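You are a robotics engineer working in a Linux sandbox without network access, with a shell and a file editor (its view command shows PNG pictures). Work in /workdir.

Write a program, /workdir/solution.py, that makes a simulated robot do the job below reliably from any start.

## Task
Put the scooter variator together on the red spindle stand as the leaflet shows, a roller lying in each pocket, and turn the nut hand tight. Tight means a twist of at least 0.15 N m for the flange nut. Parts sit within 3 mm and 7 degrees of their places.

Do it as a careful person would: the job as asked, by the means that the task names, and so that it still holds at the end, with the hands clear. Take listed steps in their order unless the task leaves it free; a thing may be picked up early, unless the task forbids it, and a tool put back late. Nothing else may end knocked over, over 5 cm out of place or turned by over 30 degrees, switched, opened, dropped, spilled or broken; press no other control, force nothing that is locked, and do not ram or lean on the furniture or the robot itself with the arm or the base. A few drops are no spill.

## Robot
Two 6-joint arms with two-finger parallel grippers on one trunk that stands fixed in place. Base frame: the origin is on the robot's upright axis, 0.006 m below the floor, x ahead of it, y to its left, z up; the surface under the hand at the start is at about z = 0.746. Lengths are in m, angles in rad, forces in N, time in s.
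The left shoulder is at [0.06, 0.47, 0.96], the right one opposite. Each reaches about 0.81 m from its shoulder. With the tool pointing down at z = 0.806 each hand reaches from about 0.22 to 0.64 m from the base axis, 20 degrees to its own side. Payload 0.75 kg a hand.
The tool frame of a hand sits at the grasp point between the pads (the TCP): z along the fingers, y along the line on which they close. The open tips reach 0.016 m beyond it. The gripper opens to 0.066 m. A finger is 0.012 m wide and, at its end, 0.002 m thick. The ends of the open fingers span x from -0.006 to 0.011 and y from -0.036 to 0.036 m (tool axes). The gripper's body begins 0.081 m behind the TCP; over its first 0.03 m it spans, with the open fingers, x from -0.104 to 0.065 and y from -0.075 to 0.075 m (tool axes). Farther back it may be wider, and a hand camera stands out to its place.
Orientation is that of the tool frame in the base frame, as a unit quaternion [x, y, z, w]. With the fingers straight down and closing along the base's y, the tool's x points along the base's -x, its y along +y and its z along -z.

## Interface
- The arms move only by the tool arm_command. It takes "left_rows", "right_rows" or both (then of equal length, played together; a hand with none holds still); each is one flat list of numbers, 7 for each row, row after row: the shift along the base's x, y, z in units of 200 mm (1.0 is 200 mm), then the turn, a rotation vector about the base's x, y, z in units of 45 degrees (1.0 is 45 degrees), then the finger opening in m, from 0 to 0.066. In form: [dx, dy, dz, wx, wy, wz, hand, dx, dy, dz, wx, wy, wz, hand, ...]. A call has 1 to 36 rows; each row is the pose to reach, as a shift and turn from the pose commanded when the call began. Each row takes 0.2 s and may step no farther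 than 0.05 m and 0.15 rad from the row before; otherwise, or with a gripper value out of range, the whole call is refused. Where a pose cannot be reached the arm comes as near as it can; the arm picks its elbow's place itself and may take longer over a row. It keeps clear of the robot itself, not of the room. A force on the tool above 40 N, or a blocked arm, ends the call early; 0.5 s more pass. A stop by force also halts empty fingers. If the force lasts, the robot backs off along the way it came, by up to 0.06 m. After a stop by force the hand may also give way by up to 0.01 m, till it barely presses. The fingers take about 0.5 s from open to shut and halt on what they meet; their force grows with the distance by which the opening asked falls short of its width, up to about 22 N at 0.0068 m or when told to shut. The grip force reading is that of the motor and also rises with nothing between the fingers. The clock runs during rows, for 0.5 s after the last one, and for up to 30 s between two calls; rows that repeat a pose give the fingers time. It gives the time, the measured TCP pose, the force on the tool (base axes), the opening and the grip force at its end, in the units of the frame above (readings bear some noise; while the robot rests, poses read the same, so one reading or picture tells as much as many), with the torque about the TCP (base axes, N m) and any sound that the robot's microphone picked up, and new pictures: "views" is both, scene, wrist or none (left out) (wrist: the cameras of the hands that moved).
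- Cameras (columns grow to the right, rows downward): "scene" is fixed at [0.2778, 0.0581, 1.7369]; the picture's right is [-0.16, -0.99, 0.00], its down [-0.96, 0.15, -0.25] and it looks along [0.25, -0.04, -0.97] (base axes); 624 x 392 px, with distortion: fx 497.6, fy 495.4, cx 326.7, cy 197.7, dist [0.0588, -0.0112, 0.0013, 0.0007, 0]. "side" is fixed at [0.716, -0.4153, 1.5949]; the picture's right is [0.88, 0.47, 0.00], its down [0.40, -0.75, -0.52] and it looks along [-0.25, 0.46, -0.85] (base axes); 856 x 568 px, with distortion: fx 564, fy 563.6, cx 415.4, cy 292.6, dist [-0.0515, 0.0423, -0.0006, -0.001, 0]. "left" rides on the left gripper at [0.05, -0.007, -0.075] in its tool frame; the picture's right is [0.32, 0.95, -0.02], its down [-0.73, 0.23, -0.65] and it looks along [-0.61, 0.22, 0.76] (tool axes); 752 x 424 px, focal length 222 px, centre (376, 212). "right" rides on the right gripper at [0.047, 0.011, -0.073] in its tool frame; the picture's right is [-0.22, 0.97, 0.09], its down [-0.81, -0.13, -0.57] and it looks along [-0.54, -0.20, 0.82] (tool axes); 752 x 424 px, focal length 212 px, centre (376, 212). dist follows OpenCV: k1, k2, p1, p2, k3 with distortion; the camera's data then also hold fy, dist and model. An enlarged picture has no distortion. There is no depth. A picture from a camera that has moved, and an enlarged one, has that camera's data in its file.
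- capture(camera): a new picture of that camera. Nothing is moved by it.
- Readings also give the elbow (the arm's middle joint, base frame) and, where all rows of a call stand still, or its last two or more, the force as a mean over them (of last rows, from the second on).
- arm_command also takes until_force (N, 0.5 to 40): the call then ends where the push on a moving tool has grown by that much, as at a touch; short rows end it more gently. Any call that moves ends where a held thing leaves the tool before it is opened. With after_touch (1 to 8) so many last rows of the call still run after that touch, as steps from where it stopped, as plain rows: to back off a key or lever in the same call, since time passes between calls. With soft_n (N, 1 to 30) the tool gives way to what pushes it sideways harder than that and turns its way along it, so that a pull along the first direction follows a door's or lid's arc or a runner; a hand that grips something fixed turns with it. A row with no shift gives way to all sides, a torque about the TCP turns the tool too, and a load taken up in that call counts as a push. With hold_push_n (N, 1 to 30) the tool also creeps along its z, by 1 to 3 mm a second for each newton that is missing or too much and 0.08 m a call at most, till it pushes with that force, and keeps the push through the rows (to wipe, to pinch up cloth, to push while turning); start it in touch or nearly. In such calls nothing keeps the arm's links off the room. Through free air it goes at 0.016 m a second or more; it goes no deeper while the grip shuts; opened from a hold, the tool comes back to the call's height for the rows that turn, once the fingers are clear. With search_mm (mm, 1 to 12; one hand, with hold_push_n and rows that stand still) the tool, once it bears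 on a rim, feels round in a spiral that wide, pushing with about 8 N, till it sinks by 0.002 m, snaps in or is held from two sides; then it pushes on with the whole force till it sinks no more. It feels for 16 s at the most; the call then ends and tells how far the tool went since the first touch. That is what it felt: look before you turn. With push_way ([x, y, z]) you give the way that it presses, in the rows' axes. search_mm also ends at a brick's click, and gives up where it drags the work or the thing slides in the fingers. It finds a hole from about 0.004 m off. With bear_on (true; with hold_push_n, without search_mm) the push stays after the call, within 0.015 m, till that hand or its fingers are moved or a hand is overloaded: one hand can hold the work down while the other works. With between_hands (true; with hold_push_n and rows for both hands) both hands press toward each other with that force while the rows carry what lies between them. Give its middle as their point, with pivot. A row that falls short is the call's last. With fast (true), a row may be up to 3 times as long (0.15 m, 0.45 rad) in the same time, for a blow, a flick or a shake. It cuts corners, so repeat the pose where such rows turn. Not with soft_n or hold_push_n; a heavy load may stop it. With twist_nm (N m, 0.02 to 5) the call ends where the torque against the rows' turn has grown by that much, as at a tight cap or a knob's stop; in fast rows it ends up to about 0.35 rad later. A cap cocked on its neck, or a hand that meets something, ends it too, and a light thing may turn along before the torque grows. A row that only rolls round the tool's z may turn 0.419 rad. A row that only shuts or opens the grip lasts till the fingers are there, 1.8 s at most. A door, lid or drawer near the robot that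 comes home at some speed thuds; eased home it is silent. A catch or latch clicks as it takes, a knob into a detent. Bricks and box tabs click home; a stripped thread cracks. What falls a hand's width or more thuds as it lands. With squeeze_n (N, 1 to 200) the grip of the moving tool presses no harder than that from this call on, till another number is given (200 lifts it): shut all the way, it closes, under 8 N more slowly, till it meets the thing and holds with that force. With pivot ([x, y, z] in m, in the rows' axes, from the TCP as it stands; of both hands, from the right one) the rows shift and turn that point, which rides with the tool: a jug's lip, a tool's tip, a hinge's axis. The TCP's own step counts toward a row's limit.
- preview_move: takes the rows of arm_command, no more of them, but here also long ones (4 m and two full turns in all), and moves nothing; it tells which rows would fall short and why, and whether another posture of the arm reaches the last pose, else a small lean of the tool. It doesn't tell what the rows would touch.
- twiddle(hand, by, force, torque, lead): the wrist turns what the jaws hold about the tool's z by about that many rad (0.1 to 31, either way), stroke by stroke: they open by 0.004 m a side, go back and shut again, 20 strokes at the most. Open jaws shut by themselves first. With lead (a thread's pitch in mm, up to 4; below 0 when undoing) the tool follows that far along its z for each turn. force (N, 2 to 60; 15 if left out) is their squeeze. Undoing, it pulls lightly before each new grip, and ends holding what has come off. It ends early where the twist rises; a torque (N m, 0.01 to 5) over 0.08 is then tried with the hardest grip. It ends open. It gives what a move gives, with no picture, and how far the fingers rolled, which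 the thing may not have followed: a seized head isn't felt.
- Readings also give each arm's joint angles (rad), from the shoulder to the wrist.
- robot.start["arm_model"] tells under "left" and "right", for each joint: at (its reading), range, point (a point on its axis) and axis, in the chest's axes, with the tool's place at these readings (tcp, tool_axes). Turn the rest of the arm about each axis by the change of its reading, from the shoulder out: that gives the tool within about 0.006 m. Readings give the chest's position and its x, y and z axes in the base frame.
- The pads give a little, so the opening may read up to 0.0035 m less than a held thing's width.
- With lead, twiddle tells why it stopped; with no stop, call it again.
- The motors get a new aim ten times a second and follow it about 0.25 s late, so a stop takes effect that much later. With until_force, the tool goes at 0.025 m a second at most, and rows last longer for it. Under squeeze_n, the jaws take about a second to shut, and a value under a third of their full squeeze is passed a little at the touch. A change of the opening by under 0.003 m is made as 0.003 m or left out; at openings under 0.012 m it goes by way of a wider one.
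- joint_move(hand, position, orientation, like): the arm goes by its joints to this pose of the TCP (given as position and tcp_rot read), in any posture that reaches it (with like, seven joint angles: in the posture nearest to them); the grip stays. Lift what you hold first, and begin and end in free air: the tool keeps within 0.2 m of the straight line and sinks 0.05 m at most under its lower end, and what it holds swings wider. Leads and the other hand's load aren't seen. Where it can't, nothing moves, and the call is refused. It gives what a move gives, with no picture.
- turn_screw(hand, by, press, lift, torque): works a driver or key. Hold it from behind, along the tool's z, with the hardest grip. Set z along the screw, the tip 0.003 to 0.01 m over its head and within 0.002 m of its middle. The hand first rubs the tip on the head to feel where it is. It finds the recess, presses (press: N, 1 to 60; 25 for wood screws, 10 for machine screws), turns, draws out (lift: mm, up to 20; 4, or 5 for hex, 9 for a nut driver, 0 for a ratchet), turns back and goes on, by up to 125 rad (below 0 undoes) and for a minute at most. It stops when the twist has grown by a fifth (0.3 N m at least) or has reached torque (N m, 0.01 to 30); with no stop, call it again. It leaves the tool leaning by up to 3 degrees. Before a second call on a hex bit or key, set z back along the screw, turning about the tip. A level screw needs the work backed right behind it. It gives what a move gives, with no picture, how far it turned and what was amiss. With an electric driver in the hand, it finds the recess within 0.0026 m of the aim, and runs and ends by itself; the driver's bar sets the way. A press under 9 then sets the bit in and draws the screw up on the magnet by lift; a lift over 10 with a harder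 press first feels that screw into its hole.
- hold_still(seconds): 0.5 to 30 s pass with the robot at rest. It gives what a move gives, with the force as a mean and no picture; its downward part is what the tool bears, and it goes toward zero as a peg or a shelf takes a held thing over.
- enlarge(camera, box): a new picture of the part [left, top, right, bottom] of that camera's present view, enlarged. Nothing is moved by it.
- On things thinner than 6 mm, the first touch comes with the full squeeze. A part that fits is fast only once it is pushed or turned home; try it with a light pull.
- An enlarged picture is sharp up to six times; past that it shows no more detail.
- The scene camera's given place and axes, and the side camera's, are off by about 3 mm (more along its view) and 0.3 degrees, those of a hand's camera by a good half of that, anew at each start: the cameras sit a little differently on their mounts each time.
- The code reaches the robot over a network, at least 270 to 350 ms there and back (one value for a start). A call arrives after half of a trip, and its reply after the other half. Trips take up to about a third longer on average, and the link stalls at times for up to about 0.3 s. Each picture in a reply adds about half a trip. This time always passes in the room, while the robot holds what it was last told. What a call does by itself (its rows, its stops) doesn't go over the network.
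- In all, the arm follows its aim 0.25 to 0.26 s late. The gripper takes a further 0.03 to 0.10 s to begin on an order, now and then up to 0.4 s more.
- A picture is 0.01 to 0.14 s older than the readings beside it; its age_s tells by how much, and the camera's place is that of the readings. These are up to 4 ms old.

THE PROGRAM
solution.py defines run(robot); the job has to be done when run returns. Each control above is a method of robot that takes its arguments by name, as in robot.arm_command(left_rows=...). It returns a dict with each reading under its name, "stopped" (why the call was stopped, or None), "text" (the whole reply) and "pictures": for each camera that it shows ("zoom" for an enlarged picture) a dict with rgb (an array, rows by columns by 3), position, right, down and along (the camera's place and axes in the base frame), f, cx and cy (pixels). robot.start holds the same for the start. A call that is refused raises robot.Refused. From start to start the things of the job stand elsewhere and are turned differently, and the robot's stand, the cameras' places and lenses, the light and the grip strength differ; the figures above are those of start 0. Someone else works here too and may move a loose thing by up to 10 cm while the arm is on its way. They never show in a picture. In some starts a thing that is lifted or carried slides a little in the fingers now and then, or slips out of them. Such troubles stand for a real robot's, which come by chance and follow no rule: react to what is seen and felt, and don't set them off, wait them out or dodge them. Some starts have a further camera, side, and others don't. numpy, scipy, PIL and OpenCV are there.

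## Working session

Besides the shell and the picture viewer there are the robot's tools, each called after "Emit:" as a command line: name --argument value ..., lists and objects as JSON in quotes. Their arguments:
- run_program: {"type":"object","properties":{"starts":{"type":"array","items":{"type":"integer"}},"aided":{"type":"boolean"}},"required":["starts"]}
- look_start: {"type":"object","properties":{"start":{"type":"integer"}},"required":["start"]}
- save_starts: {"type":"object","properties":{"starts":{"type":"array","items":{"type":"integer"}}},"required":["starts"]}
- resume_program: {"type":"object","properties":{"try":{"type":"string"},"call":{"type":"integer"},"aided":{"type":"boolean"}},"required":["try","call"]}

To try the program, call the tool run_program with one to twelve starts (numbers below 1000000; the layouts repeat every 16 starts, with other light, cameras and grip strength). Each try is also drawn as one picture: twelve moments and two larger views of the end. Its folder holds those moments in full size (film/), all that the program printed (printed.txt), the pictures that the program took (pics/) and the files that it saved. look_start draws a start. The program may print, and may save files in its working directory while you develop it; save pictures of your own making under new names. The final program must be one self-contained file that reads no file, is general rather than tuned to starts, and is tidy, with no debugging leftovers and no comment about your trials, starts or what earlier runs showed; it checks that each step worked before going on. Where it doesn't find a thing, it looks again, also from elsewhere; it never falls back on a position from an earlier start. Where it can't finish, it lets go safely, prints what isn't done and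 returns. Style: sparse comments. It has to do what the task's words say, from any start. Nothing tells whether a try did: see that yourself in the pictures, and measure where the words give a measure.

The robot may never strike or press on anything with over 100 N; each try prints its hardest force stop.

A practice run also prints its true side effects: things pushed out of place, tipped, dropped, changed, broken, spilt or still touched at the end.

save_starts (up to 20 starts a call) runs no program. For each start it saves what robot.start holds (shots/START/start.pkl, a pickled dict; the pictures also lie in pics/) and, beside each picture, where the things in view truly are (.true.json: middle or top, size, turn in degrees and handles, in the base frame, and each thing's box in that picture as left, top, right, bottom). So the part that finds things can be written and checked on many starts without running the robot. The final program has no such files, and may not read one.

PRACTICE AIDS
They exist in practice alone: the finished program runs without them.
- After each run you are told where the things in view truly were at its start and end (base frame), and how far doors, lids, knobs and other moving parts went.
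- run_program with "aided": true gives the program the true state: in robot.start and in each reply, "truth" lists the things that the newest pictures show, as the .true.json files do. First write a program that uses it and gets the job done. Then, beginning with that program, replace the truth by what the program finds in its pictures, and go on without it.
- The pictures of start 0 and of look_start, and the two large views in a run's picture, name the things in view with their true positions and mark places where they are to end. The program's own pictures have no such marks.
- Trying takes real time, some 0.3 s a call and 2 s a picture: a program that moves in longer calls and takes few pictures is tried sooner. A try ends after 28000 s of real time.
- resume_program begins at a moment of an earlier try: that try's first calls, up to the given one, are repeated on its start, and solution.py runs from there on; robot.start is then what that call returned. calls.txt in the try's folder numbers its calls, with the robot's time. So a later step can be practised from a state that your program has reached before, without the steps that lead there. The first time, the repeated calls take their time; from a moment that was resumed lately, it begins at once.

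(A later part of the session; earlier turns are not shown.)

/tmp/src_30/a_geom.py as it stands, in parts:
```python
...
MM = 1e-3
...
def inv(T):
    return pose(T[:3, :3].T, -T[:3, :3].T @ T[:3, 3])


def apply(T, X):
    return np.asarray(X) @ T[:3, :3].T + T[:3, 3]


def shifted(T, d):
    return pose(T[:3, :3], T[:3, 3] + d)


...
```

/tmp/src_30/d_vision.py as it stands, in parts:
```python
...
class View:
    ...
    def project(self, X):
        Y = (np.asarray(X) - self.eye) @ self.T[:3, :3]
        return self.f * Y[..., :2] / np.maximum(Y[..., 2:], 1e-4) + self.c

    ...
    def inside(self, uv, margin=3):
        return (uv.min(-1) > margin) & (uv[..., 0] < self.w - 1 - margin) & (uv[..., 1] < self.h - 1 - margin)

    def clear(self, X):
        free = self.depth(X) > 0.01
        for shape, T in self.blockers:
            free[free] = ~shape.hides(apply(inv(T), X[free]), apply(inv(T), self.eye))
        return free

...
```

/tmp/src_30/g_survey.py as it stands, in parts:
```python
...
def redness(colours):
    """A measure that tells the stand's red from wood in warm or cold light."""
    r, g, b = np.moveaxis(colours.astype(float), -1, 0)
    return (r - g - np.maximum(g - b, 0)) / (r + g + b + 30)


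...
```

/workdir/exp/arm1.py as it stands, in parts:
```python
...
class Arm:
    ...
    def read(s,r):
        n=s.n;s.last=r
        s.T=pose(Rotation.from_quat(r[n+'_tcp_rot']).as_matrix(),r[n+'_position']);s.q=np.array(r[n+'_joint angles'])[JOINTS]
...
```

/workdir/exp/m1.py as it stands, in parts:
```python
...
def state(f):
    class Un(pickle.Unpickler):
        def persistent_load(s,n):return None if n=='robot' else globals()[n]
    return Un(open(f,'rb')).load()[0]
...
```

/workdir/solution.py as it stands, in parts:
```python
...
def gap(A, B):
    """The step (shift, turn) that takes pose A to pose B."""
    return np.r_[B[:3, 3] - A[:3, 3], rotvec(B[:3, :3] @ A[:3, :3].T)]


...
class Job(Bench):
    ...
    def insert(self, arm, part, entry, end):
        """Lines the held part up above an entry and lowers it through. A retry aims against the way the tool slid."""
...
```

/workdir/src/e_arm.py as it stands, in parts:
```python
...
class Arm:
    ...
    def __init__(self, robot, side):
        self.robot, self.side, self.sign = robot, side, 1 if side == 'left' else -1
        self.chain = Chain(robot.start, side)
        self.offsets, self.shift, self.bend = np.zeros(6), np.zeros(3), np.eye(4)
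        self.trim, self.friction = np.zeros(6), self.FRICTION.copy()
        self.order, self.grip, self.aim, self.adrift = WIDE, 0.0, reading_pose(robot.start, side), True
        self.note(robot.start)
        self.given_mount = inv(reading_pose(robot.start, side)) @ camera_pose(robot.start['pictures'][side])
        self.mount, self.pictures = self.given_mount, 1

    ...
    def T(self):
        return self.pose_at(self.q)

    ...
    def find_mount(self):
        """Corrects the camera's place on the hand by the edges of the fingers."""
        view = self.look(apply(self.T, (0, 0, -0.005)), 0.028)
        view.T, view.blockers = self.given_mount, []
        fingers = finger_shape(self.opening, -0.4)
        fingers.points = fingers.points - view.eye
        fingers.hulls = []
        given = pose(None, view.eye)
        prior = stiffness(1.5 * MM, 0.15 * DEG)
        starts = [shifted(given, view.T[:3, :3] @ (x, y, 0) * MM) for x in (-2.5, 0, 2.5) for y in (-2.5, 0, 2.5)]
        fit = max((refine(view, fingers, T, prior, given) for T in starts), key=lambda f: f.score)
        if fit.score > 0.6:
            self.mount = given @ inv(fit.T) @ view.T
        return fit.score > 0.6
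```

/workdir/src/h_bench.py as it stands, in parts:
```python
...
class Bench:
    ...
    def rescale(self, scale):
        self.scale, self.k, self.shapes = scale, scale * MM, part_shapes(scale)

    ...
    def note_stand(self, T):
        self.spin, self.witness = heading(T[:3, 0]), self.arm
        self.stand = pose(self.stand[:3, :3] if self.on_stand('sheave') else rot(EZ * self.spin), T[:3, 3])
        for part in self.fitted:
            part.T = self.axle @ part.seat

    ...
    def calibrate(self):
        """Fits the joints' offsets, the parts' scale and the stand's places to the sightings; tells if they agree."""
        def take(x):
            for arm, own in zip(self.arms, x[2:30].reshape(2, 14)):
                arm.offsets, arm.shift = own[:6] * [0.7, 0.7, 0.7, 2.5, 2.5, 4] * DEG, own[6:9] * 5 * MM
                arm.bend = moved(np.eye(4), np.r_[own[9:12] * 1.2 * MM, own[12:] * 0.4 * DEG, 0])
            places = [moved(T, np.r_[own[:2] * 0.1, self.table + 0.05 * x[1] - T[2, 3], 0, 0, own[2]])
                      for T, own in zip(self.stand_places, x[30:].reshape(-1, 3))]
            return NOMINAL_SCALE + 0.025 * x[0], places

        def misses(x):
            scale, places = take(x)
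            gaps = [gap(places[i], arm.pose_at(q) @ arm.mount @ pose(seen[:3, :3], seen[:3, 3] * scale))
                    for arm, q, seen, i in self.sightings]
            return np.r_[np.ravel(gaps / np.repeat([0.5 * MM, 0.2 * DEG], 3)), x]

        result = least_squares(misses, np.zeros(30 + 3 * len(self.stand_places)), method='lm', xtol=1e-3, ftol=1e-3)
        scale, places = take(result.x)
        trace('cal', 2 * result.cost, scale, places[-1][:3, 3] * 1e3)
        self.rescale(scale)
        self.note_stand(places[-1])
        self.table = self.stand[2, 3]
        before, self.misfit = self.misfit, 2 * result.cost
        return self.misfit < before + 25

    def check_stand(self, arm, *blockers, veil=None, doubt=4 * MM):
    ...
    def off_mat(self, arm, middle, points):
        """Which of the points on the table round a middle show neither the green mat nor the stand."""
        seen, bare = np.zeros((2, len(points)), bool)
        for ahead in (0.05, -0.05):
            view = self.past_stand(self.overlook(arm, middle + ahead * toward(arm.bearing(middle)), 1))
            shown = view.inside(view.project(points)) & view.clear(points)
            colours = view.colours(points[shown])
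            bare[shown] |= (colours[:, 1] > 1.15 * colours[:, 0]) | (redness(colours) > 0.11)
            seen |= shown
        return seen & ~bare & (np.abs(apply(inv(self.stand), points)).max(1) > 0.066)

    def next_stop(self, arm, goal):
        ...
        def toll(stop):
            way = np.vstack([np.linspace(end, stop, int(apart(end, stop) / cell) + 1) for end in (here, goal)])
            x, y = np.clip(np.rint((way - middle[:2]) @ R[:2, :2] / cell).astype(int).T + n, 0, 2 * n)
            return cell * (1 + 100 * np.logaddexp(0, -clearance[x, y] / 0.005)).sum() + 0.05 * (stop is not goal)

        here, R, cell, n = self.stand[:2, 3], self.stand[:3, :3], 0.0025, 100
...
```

View /workdir/pics/a.png

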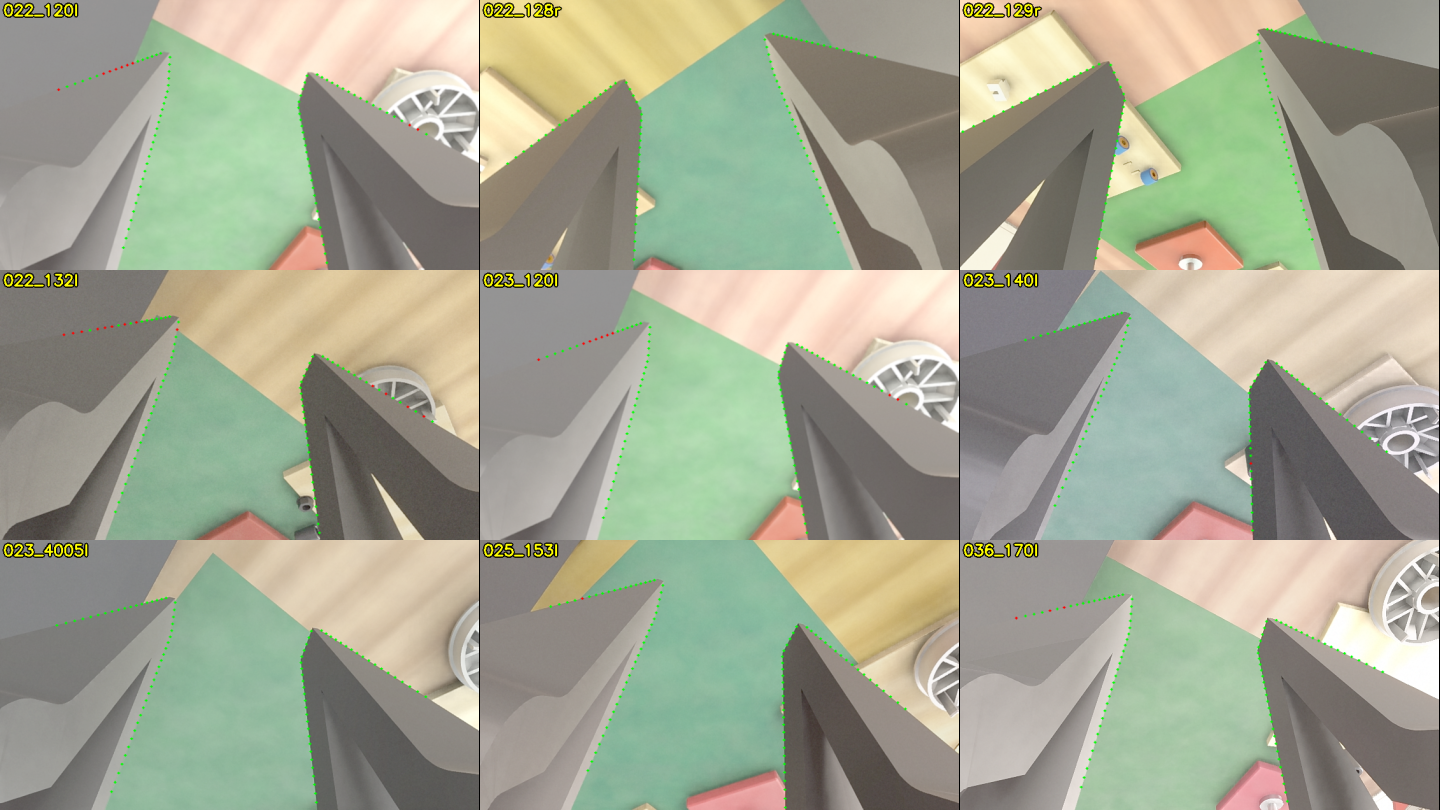

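```bash
cd /workdir && cat exp/ed.py && python3 - <<'E'
def sub(f,a,b):
    s=open(f).read();assert s.count(a)==1,(a,s.count(a));open(f,'w').write(s.replace(a,b))
sub('src/e_arm.py',"""        starts = [shifted(given, view.T[:3, :3] @ (x, y, 0) * MM) for x in (-2.5, 0, 2.5) for y in (-2.5, 0, 2.5)]
""","""        starts = [shifted(given, view.T[:3, :3] @ (x, y, 2 * z) * MM) for x, y, z in product(range(-4, 5, 2), repeat=3)]
""")
sub('src/e_arm.py',"""        if fit.score > 0.6:
            self.mount = given @ inv(fit.T) @ view.T
        return fit.score > 0.6
""","""        if fit.score > self.mount_score:
            self.mount, self.mount_score = given @ inv(fit.T) @ view.T, fit.score
        return fit.score > 0.75
""")
sub('src/e_arm.py',"self.mount, self.pictures = self.given_mount, 1","self.mount, self.mount_score, self.pictures = self.given_mount, 0.6, 1")
sub('src/h_bench.py',"""        seen, bare = np.zeros((2, len(points)), bool)
""","""        seen, bare = np.zeros((2, len(points)), bool)
        out = np.abs(apply(inv(self.stand), points)).max(1) - 0.066
""")
sub('src/h_bench.py',"""            shown = view.inside(view.project(points)) & view.clear(points)
            colours = view.colours(points[shown])
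            bare[shown] |= (colours[:, 1] > 1.15 * colours[:, 0]) | (redness(colours) > 0.11)
            seen |= shown
        return seen & ~bare & (np.abs(apply(inv(self.stand), points)).max(1) > 0.066)
""","""            shown = view.inside(view.project(points)) & view.clear(points) & (out > 0)
            colours = view.colours(points[shown]) + 1
            green = colours[:, 1] / colours[:, 0]
            mat = np.percentile(np.r_[green[out[shown] < 0.03], 1.5], 70)
            bare[shown] |= (green > min(0.82 * mat, 1.2)) | (redness(colours) > 0.11)
            seen |= shown
        return seen & ~bare
""")
sub('src/h_bench.py',"""            return cell * (1 + 100 * np.logaddexp(0, -clearance[x, y] / 0.005)).sum() + 0.05 * (stop is not goal)
""","""            cost = cell * (1 + 100 * np.logaddexp(0, -clearance[x, y] / 0.005)).sum()
            return cost if stop is goal else 1.3 * cost + 0.05
""")
E
grep -n "def redness" -A6 src/g_survey.py; ./tr.sh 036_169 296 360 150 | grep -v -E "press|cheapest|pocket"; ./tr.sh 036_177 298 312 150 | grep -v -E "press|cheapest|pocket"; grep "seen roller" runs/036_start169/trace.txt runs/036_start177/trace.txt | cut -c10-140
```

```text
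def sub(f,a,b):
    f='/workdir/'+f;s=open(f).read();assert s.count(a)==1,(f,s.count(a),a);open(f,'w').write(s.replace(a,b))
def between(f,a,b,new):
    f='/workdir/'+f;s=open(f).read();i=s.index(a);j=s.index(b,i+1) if b else len(s);open(f,'w').write(s[:i]+new+s[j:])
5:def redness(colours):
6-    """A measure that tells the stand's red from wood in warm or cold light."""
7-    r, g, b = np.moveaxis(colours.astype(float), -1, 0)
8-    return (r - g - np.maximum(g - b, 0)) / (r + g + b + 30)
9-
10-
11-def red_patches(view, level):
296 locate group 0.85 0.81 675 [302.5 -6.7 751.4] d [ 0.2 0.2 -0.8] [-0.2 -0.1 -0.1]
297 entry 12 [ 0.1 0.3 1.2 0.1 -1.2 2.7] [0.9, 1.9, 2.5]
307 locate group 0.85 0.85 977 [301.6 -6.6 752.4] d [-1. 0.1 1. ] [0.1 0.3 3.6]
307 ===== roller 1.342
310 recognise roller 0.45 0.02 206 [511.1 -84.1 763.3] 79.64
310 locate roller 0.16 0.00 239 [512.8 -68.4 765.2] d [-3. -0.5 -4.3] [-0. -0. -1.2]
310 SETBACK the roller is not where it was
315 locate group 0.85 0.85 979 [301.6 -6.7 752.4] d [-0. -0. 0.1] [ 0.1 0.3 -0. ]
318 seen roller 1.401 [508.1 -86.2 767.6] 89.92 [] False
318 ===== roller 1.401
321 recognise roller 0.73 0.58 235 [508. -86.7 768.7] 89.65
321 locate roller 0.73 0.58 232 [508.1 -86.7 768.6] d [-0. -0.5 1. ] [-0.2 -0.8 -0.1]
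321 grasp roller 3.021 [ 0.7 1. 0.8 0.1 1.3 -0.7] True 0
324 locate roller 0.79 0.66 208 [507.6 -86.9 770. ] d [-0.4 -0.2 1.2] [0.5 0.4 0.2]
324 grasp roller 3.004 [ 0.7 1. 0.8 0.1 1.3 -0.7] True 0
327 shut 13.3 13.79 33.4 [ 0.9 -0.8 0.1] [8.7, 6.1, 7.5]
329 locate roller 0.93 0.87 100 [506.4 -88.7 788.4] d [ 0.6 -0.1 0.2] [ 5.3 -0.9 -0.3]
329 hold change [-0.1 -0.6 -0.2] [-0.2 0. 0.2]
335 locate roller 0.84 0.59 99 [277.4 -23.1 822.1] d [-0.1 -0. 0.2] [ 6.9 -10.4 0.1]
335 hold change [ 0.1 0. -0.2] [ 0. -0. -0.1]
336 locate group 0.79 0.62 571 [301.7 -6.6 751.3] d [ 0.1 0.1 -1.1] [0.2 0.1 0.1]
342 entry 12 [ 0.1 -0.2 0.3 -0.8 0.7 -6.8] [4.6, 7.2, -3.2]
349 locate group 0.85 0.85 987 [301.2 -7.2 752.2] d [-0.5 -0.6 0.9] [-0.1 0.3 1.3]
349 ===== roller 1.373
352 recognise roller 0.00 0.00 0
352 locate roller 0.15 0.00 223 [ 502.8 -112.1 765.6] d [-3.8 -1.8 -4.3] [-0. -0.1 -1.1]
352 SETBACK the roller is not where it was
357 locate group 0.85 0.84 982 [301.5 -7.2 752.1] d [ 0.2 -0.1 -0.1] [-0.2 0.3 0. ]
360 seen roller 1.363 [ 497.5 -129.3 769.1] 89.99 [] False
360 ===== roller 1.363
299 recognise roller 0.77 0.65 225 [ 474.4 -212.2 753.2] 89.6
299 locate roller 0.77 0.66 223 [ 474.4 -212.2 753.1] d [-0.6 -0.4 2.1] [-0.4 -1. -0.3]
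299 grasp roller 0.4018 [ 0.6 0.7 1.4 -0. 1. -0.7] True 0
302 locate roller 0.13 0.00 211 [ 479.6 -218.6 758. ] d [ 5.3 -6.4 4.8] [-0.8 -2. 9. ]
302 SETBACK the roller is not where it was
308 locate group 0.86 0.86 1036 [316.4 2.4 734.4] d [0.3 0.2 0.1] [ 0.1 -0.1 0. ]
311 seen roller 1.481 [ 543.6 -180.1 751.2] 90.04 [] False
311 ===== roller 1.481
start169/trace.txt:90 seen roller 1.34 [472.2 -44.  768.1] 89.96 [] False
start169/trace.txt:94 seen roller 1.555 [566.8 -64.7 770. ] 89.94 [] False
start169/trace.txt:95 seen roller 1.342 [515.8 -68.  769.6] 90.07 [] False
start169/trace.txt:96 seen roller 1.373 [ 506.6 -110.3  769.9] 90.08 [] False
start169/trace.txt:97 seen roller 1.498 [ 553.7 -121.2  769.8] 89.93 [] False
start169/trace.txt:131 seen roller 1.375 [ 450.8 -116.4  767. ] 89.98 [] False
start169/trace.txt:318 seen roller 1.401 [508.1 -86.2 767.6] 89.92 [] False
start169/trace.txt:360 seen roller 1.363 [ 497.5 -129.3  769.1] 89.99 [] False
start169/trace.txt:400 seen roller 1.391 [559.6 -84.1 767.9] 89.91 [] False
start169/trace.txt:443 seen roller 1.572 [ 545.9 -141.   768.5] 90.46 [] True
start177/trace.txt:73 seen roller 1.268 [ 535.2 -192.9  748.4] 89.9 [] False
start177/trace.txt:107 seen roller 1.519 [ 502.2 -186.2  750.9] 89.98 [] False
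start177/trace.txt:108 seen roller 1.498 [ 475.1 -211.8  751. ] 90.02 [] False
start177/trace.txt:109 seen roller 1.403 [ 418.4 -199.3  751.1] 90.09 [] False
start177/trace.txt:110 seen roller 1.619 [ 507.9 -231.5  751.6] 90.02 [] False
start177/trace.txt:111 seen roller 1.46 [ 427.5 -144.5  750.7] 89.96 [] False
start177/trace.txt:311 seen roller 1.481 [ 543.6 -180.1  751.2] 90.04 [] False
start177/trace.txt:379 seen roller 1.407 [ 417.3 -198.6  751.1] 89.95 [] False
```

```bash
cd /workdir && python3 - <<'E'
import sys;sys.path.insert(0,'exp')
from ed import sub
sub('src/h_bench.py',"""        self.rescale(scale)
        self.note_stand(places[-1])
        self.table = self.stand[2, 3]
""","""        self.rescale(scale)
        self.note_stand(places[-1])
        for part in self.loose:
            part.T = shifted(part.T, gap(self.stand_places[0], places[0])[:3])
        self.stand_places[0], self.table = places[0], self.stand[2, 3]
""")
E
grep " cal " runs/036_start169/trace.txt | cut -c1-70; cat > exp/m3.py <<'E'
exec(open('/workdir/exp/m1.py').read().split("if __name__")[0])
for s in (169,177,171):
    job=state(sorted(glob.glob('/workdir/runs/036_start%d/state_*'%s))[0]);job.rescale(job.scale)
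    all_=job.sightings;first=job.calibrated[0]
    n=max(i for i,x in enumerate(all_) if x[0] is first)+1
    job.sightings=all_[:n];job.calibrate();a=job.loose[0].T[:3,3].copy()
    job.sightings=all_;job.calibrate();print(s,first.side,[x[0].side[0]+str(x[3]) for x in all_],(job.loose[0].T[:3,3]-a)*1e3)
E
python3 exp/m3.py; python3 build.py final && python3 exp/lint.py; awk 'length>120' solution.py | wc -l; python3 build.py dev
```

```text
13 cal 2.689 0.961 [536.5  60.4 759.9]
20 cal 7.191 0.9846 [541.2  68.7 754.1]
39 cal 13.55 0.9834 [379.  101.6 755.6]
45 cal 14.09 0.9835 [379.4 101.8 755.3]
63 cal 22.42 0.9747 [308.7   1.6 754.7]
66 cal 35.74 0.9956 [311.2  -0.5 748.8]
69 cal 48.38 0.9852 [310.    2.3 751.5]
74 cal 53.71 0.9817 [309.7   2.9 751.9]
77 cal 64.86 0.9838 [308.7   3.3 754. ]
80 cal 67.38 0.9818 [308.8   3.1 754. ]
111 cal 74.69 0.9816 [303.9  -6.1 752.8]
114 cal 76.26 0.9835 [304.2  -6.4 752. ]
119 cal 76.63 0.9833 [303.5  -6.5 752. ]
122 cal 80.07 0.9844 [302.3  -6.8 752.2]
125 cal 80.61 0.9852 [302.1  -6.8 752. ]
169 left ['l0', 'l0', 'l1', 'l1', 'l2', 'l2', 'l2', 'l2', 'l2', 'l2', 'r2', 'r2', 'r2', 'r2', 'r2'] [ -5.5 -13.3  -2. ]
177 left ['l0', 'l0', 'l1', 'l1', 'l1', 'l1', 'l1', 'l1', 'r1', 'r1', 'r1', 'r1', 'r1'] [ 6.   5.9 -0.1]
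171 right ['r0', 'r0', 'r1', 'r1', 'r2', 'r2', 'r2', 'r2', 'r2', 'r2', 'l2', 'l2', 'l2', 'l2', 'l2'] [ 2.3 -8.5 -0.5]
undefined set()
attrs set()
unused {'run', '_'}
0
```

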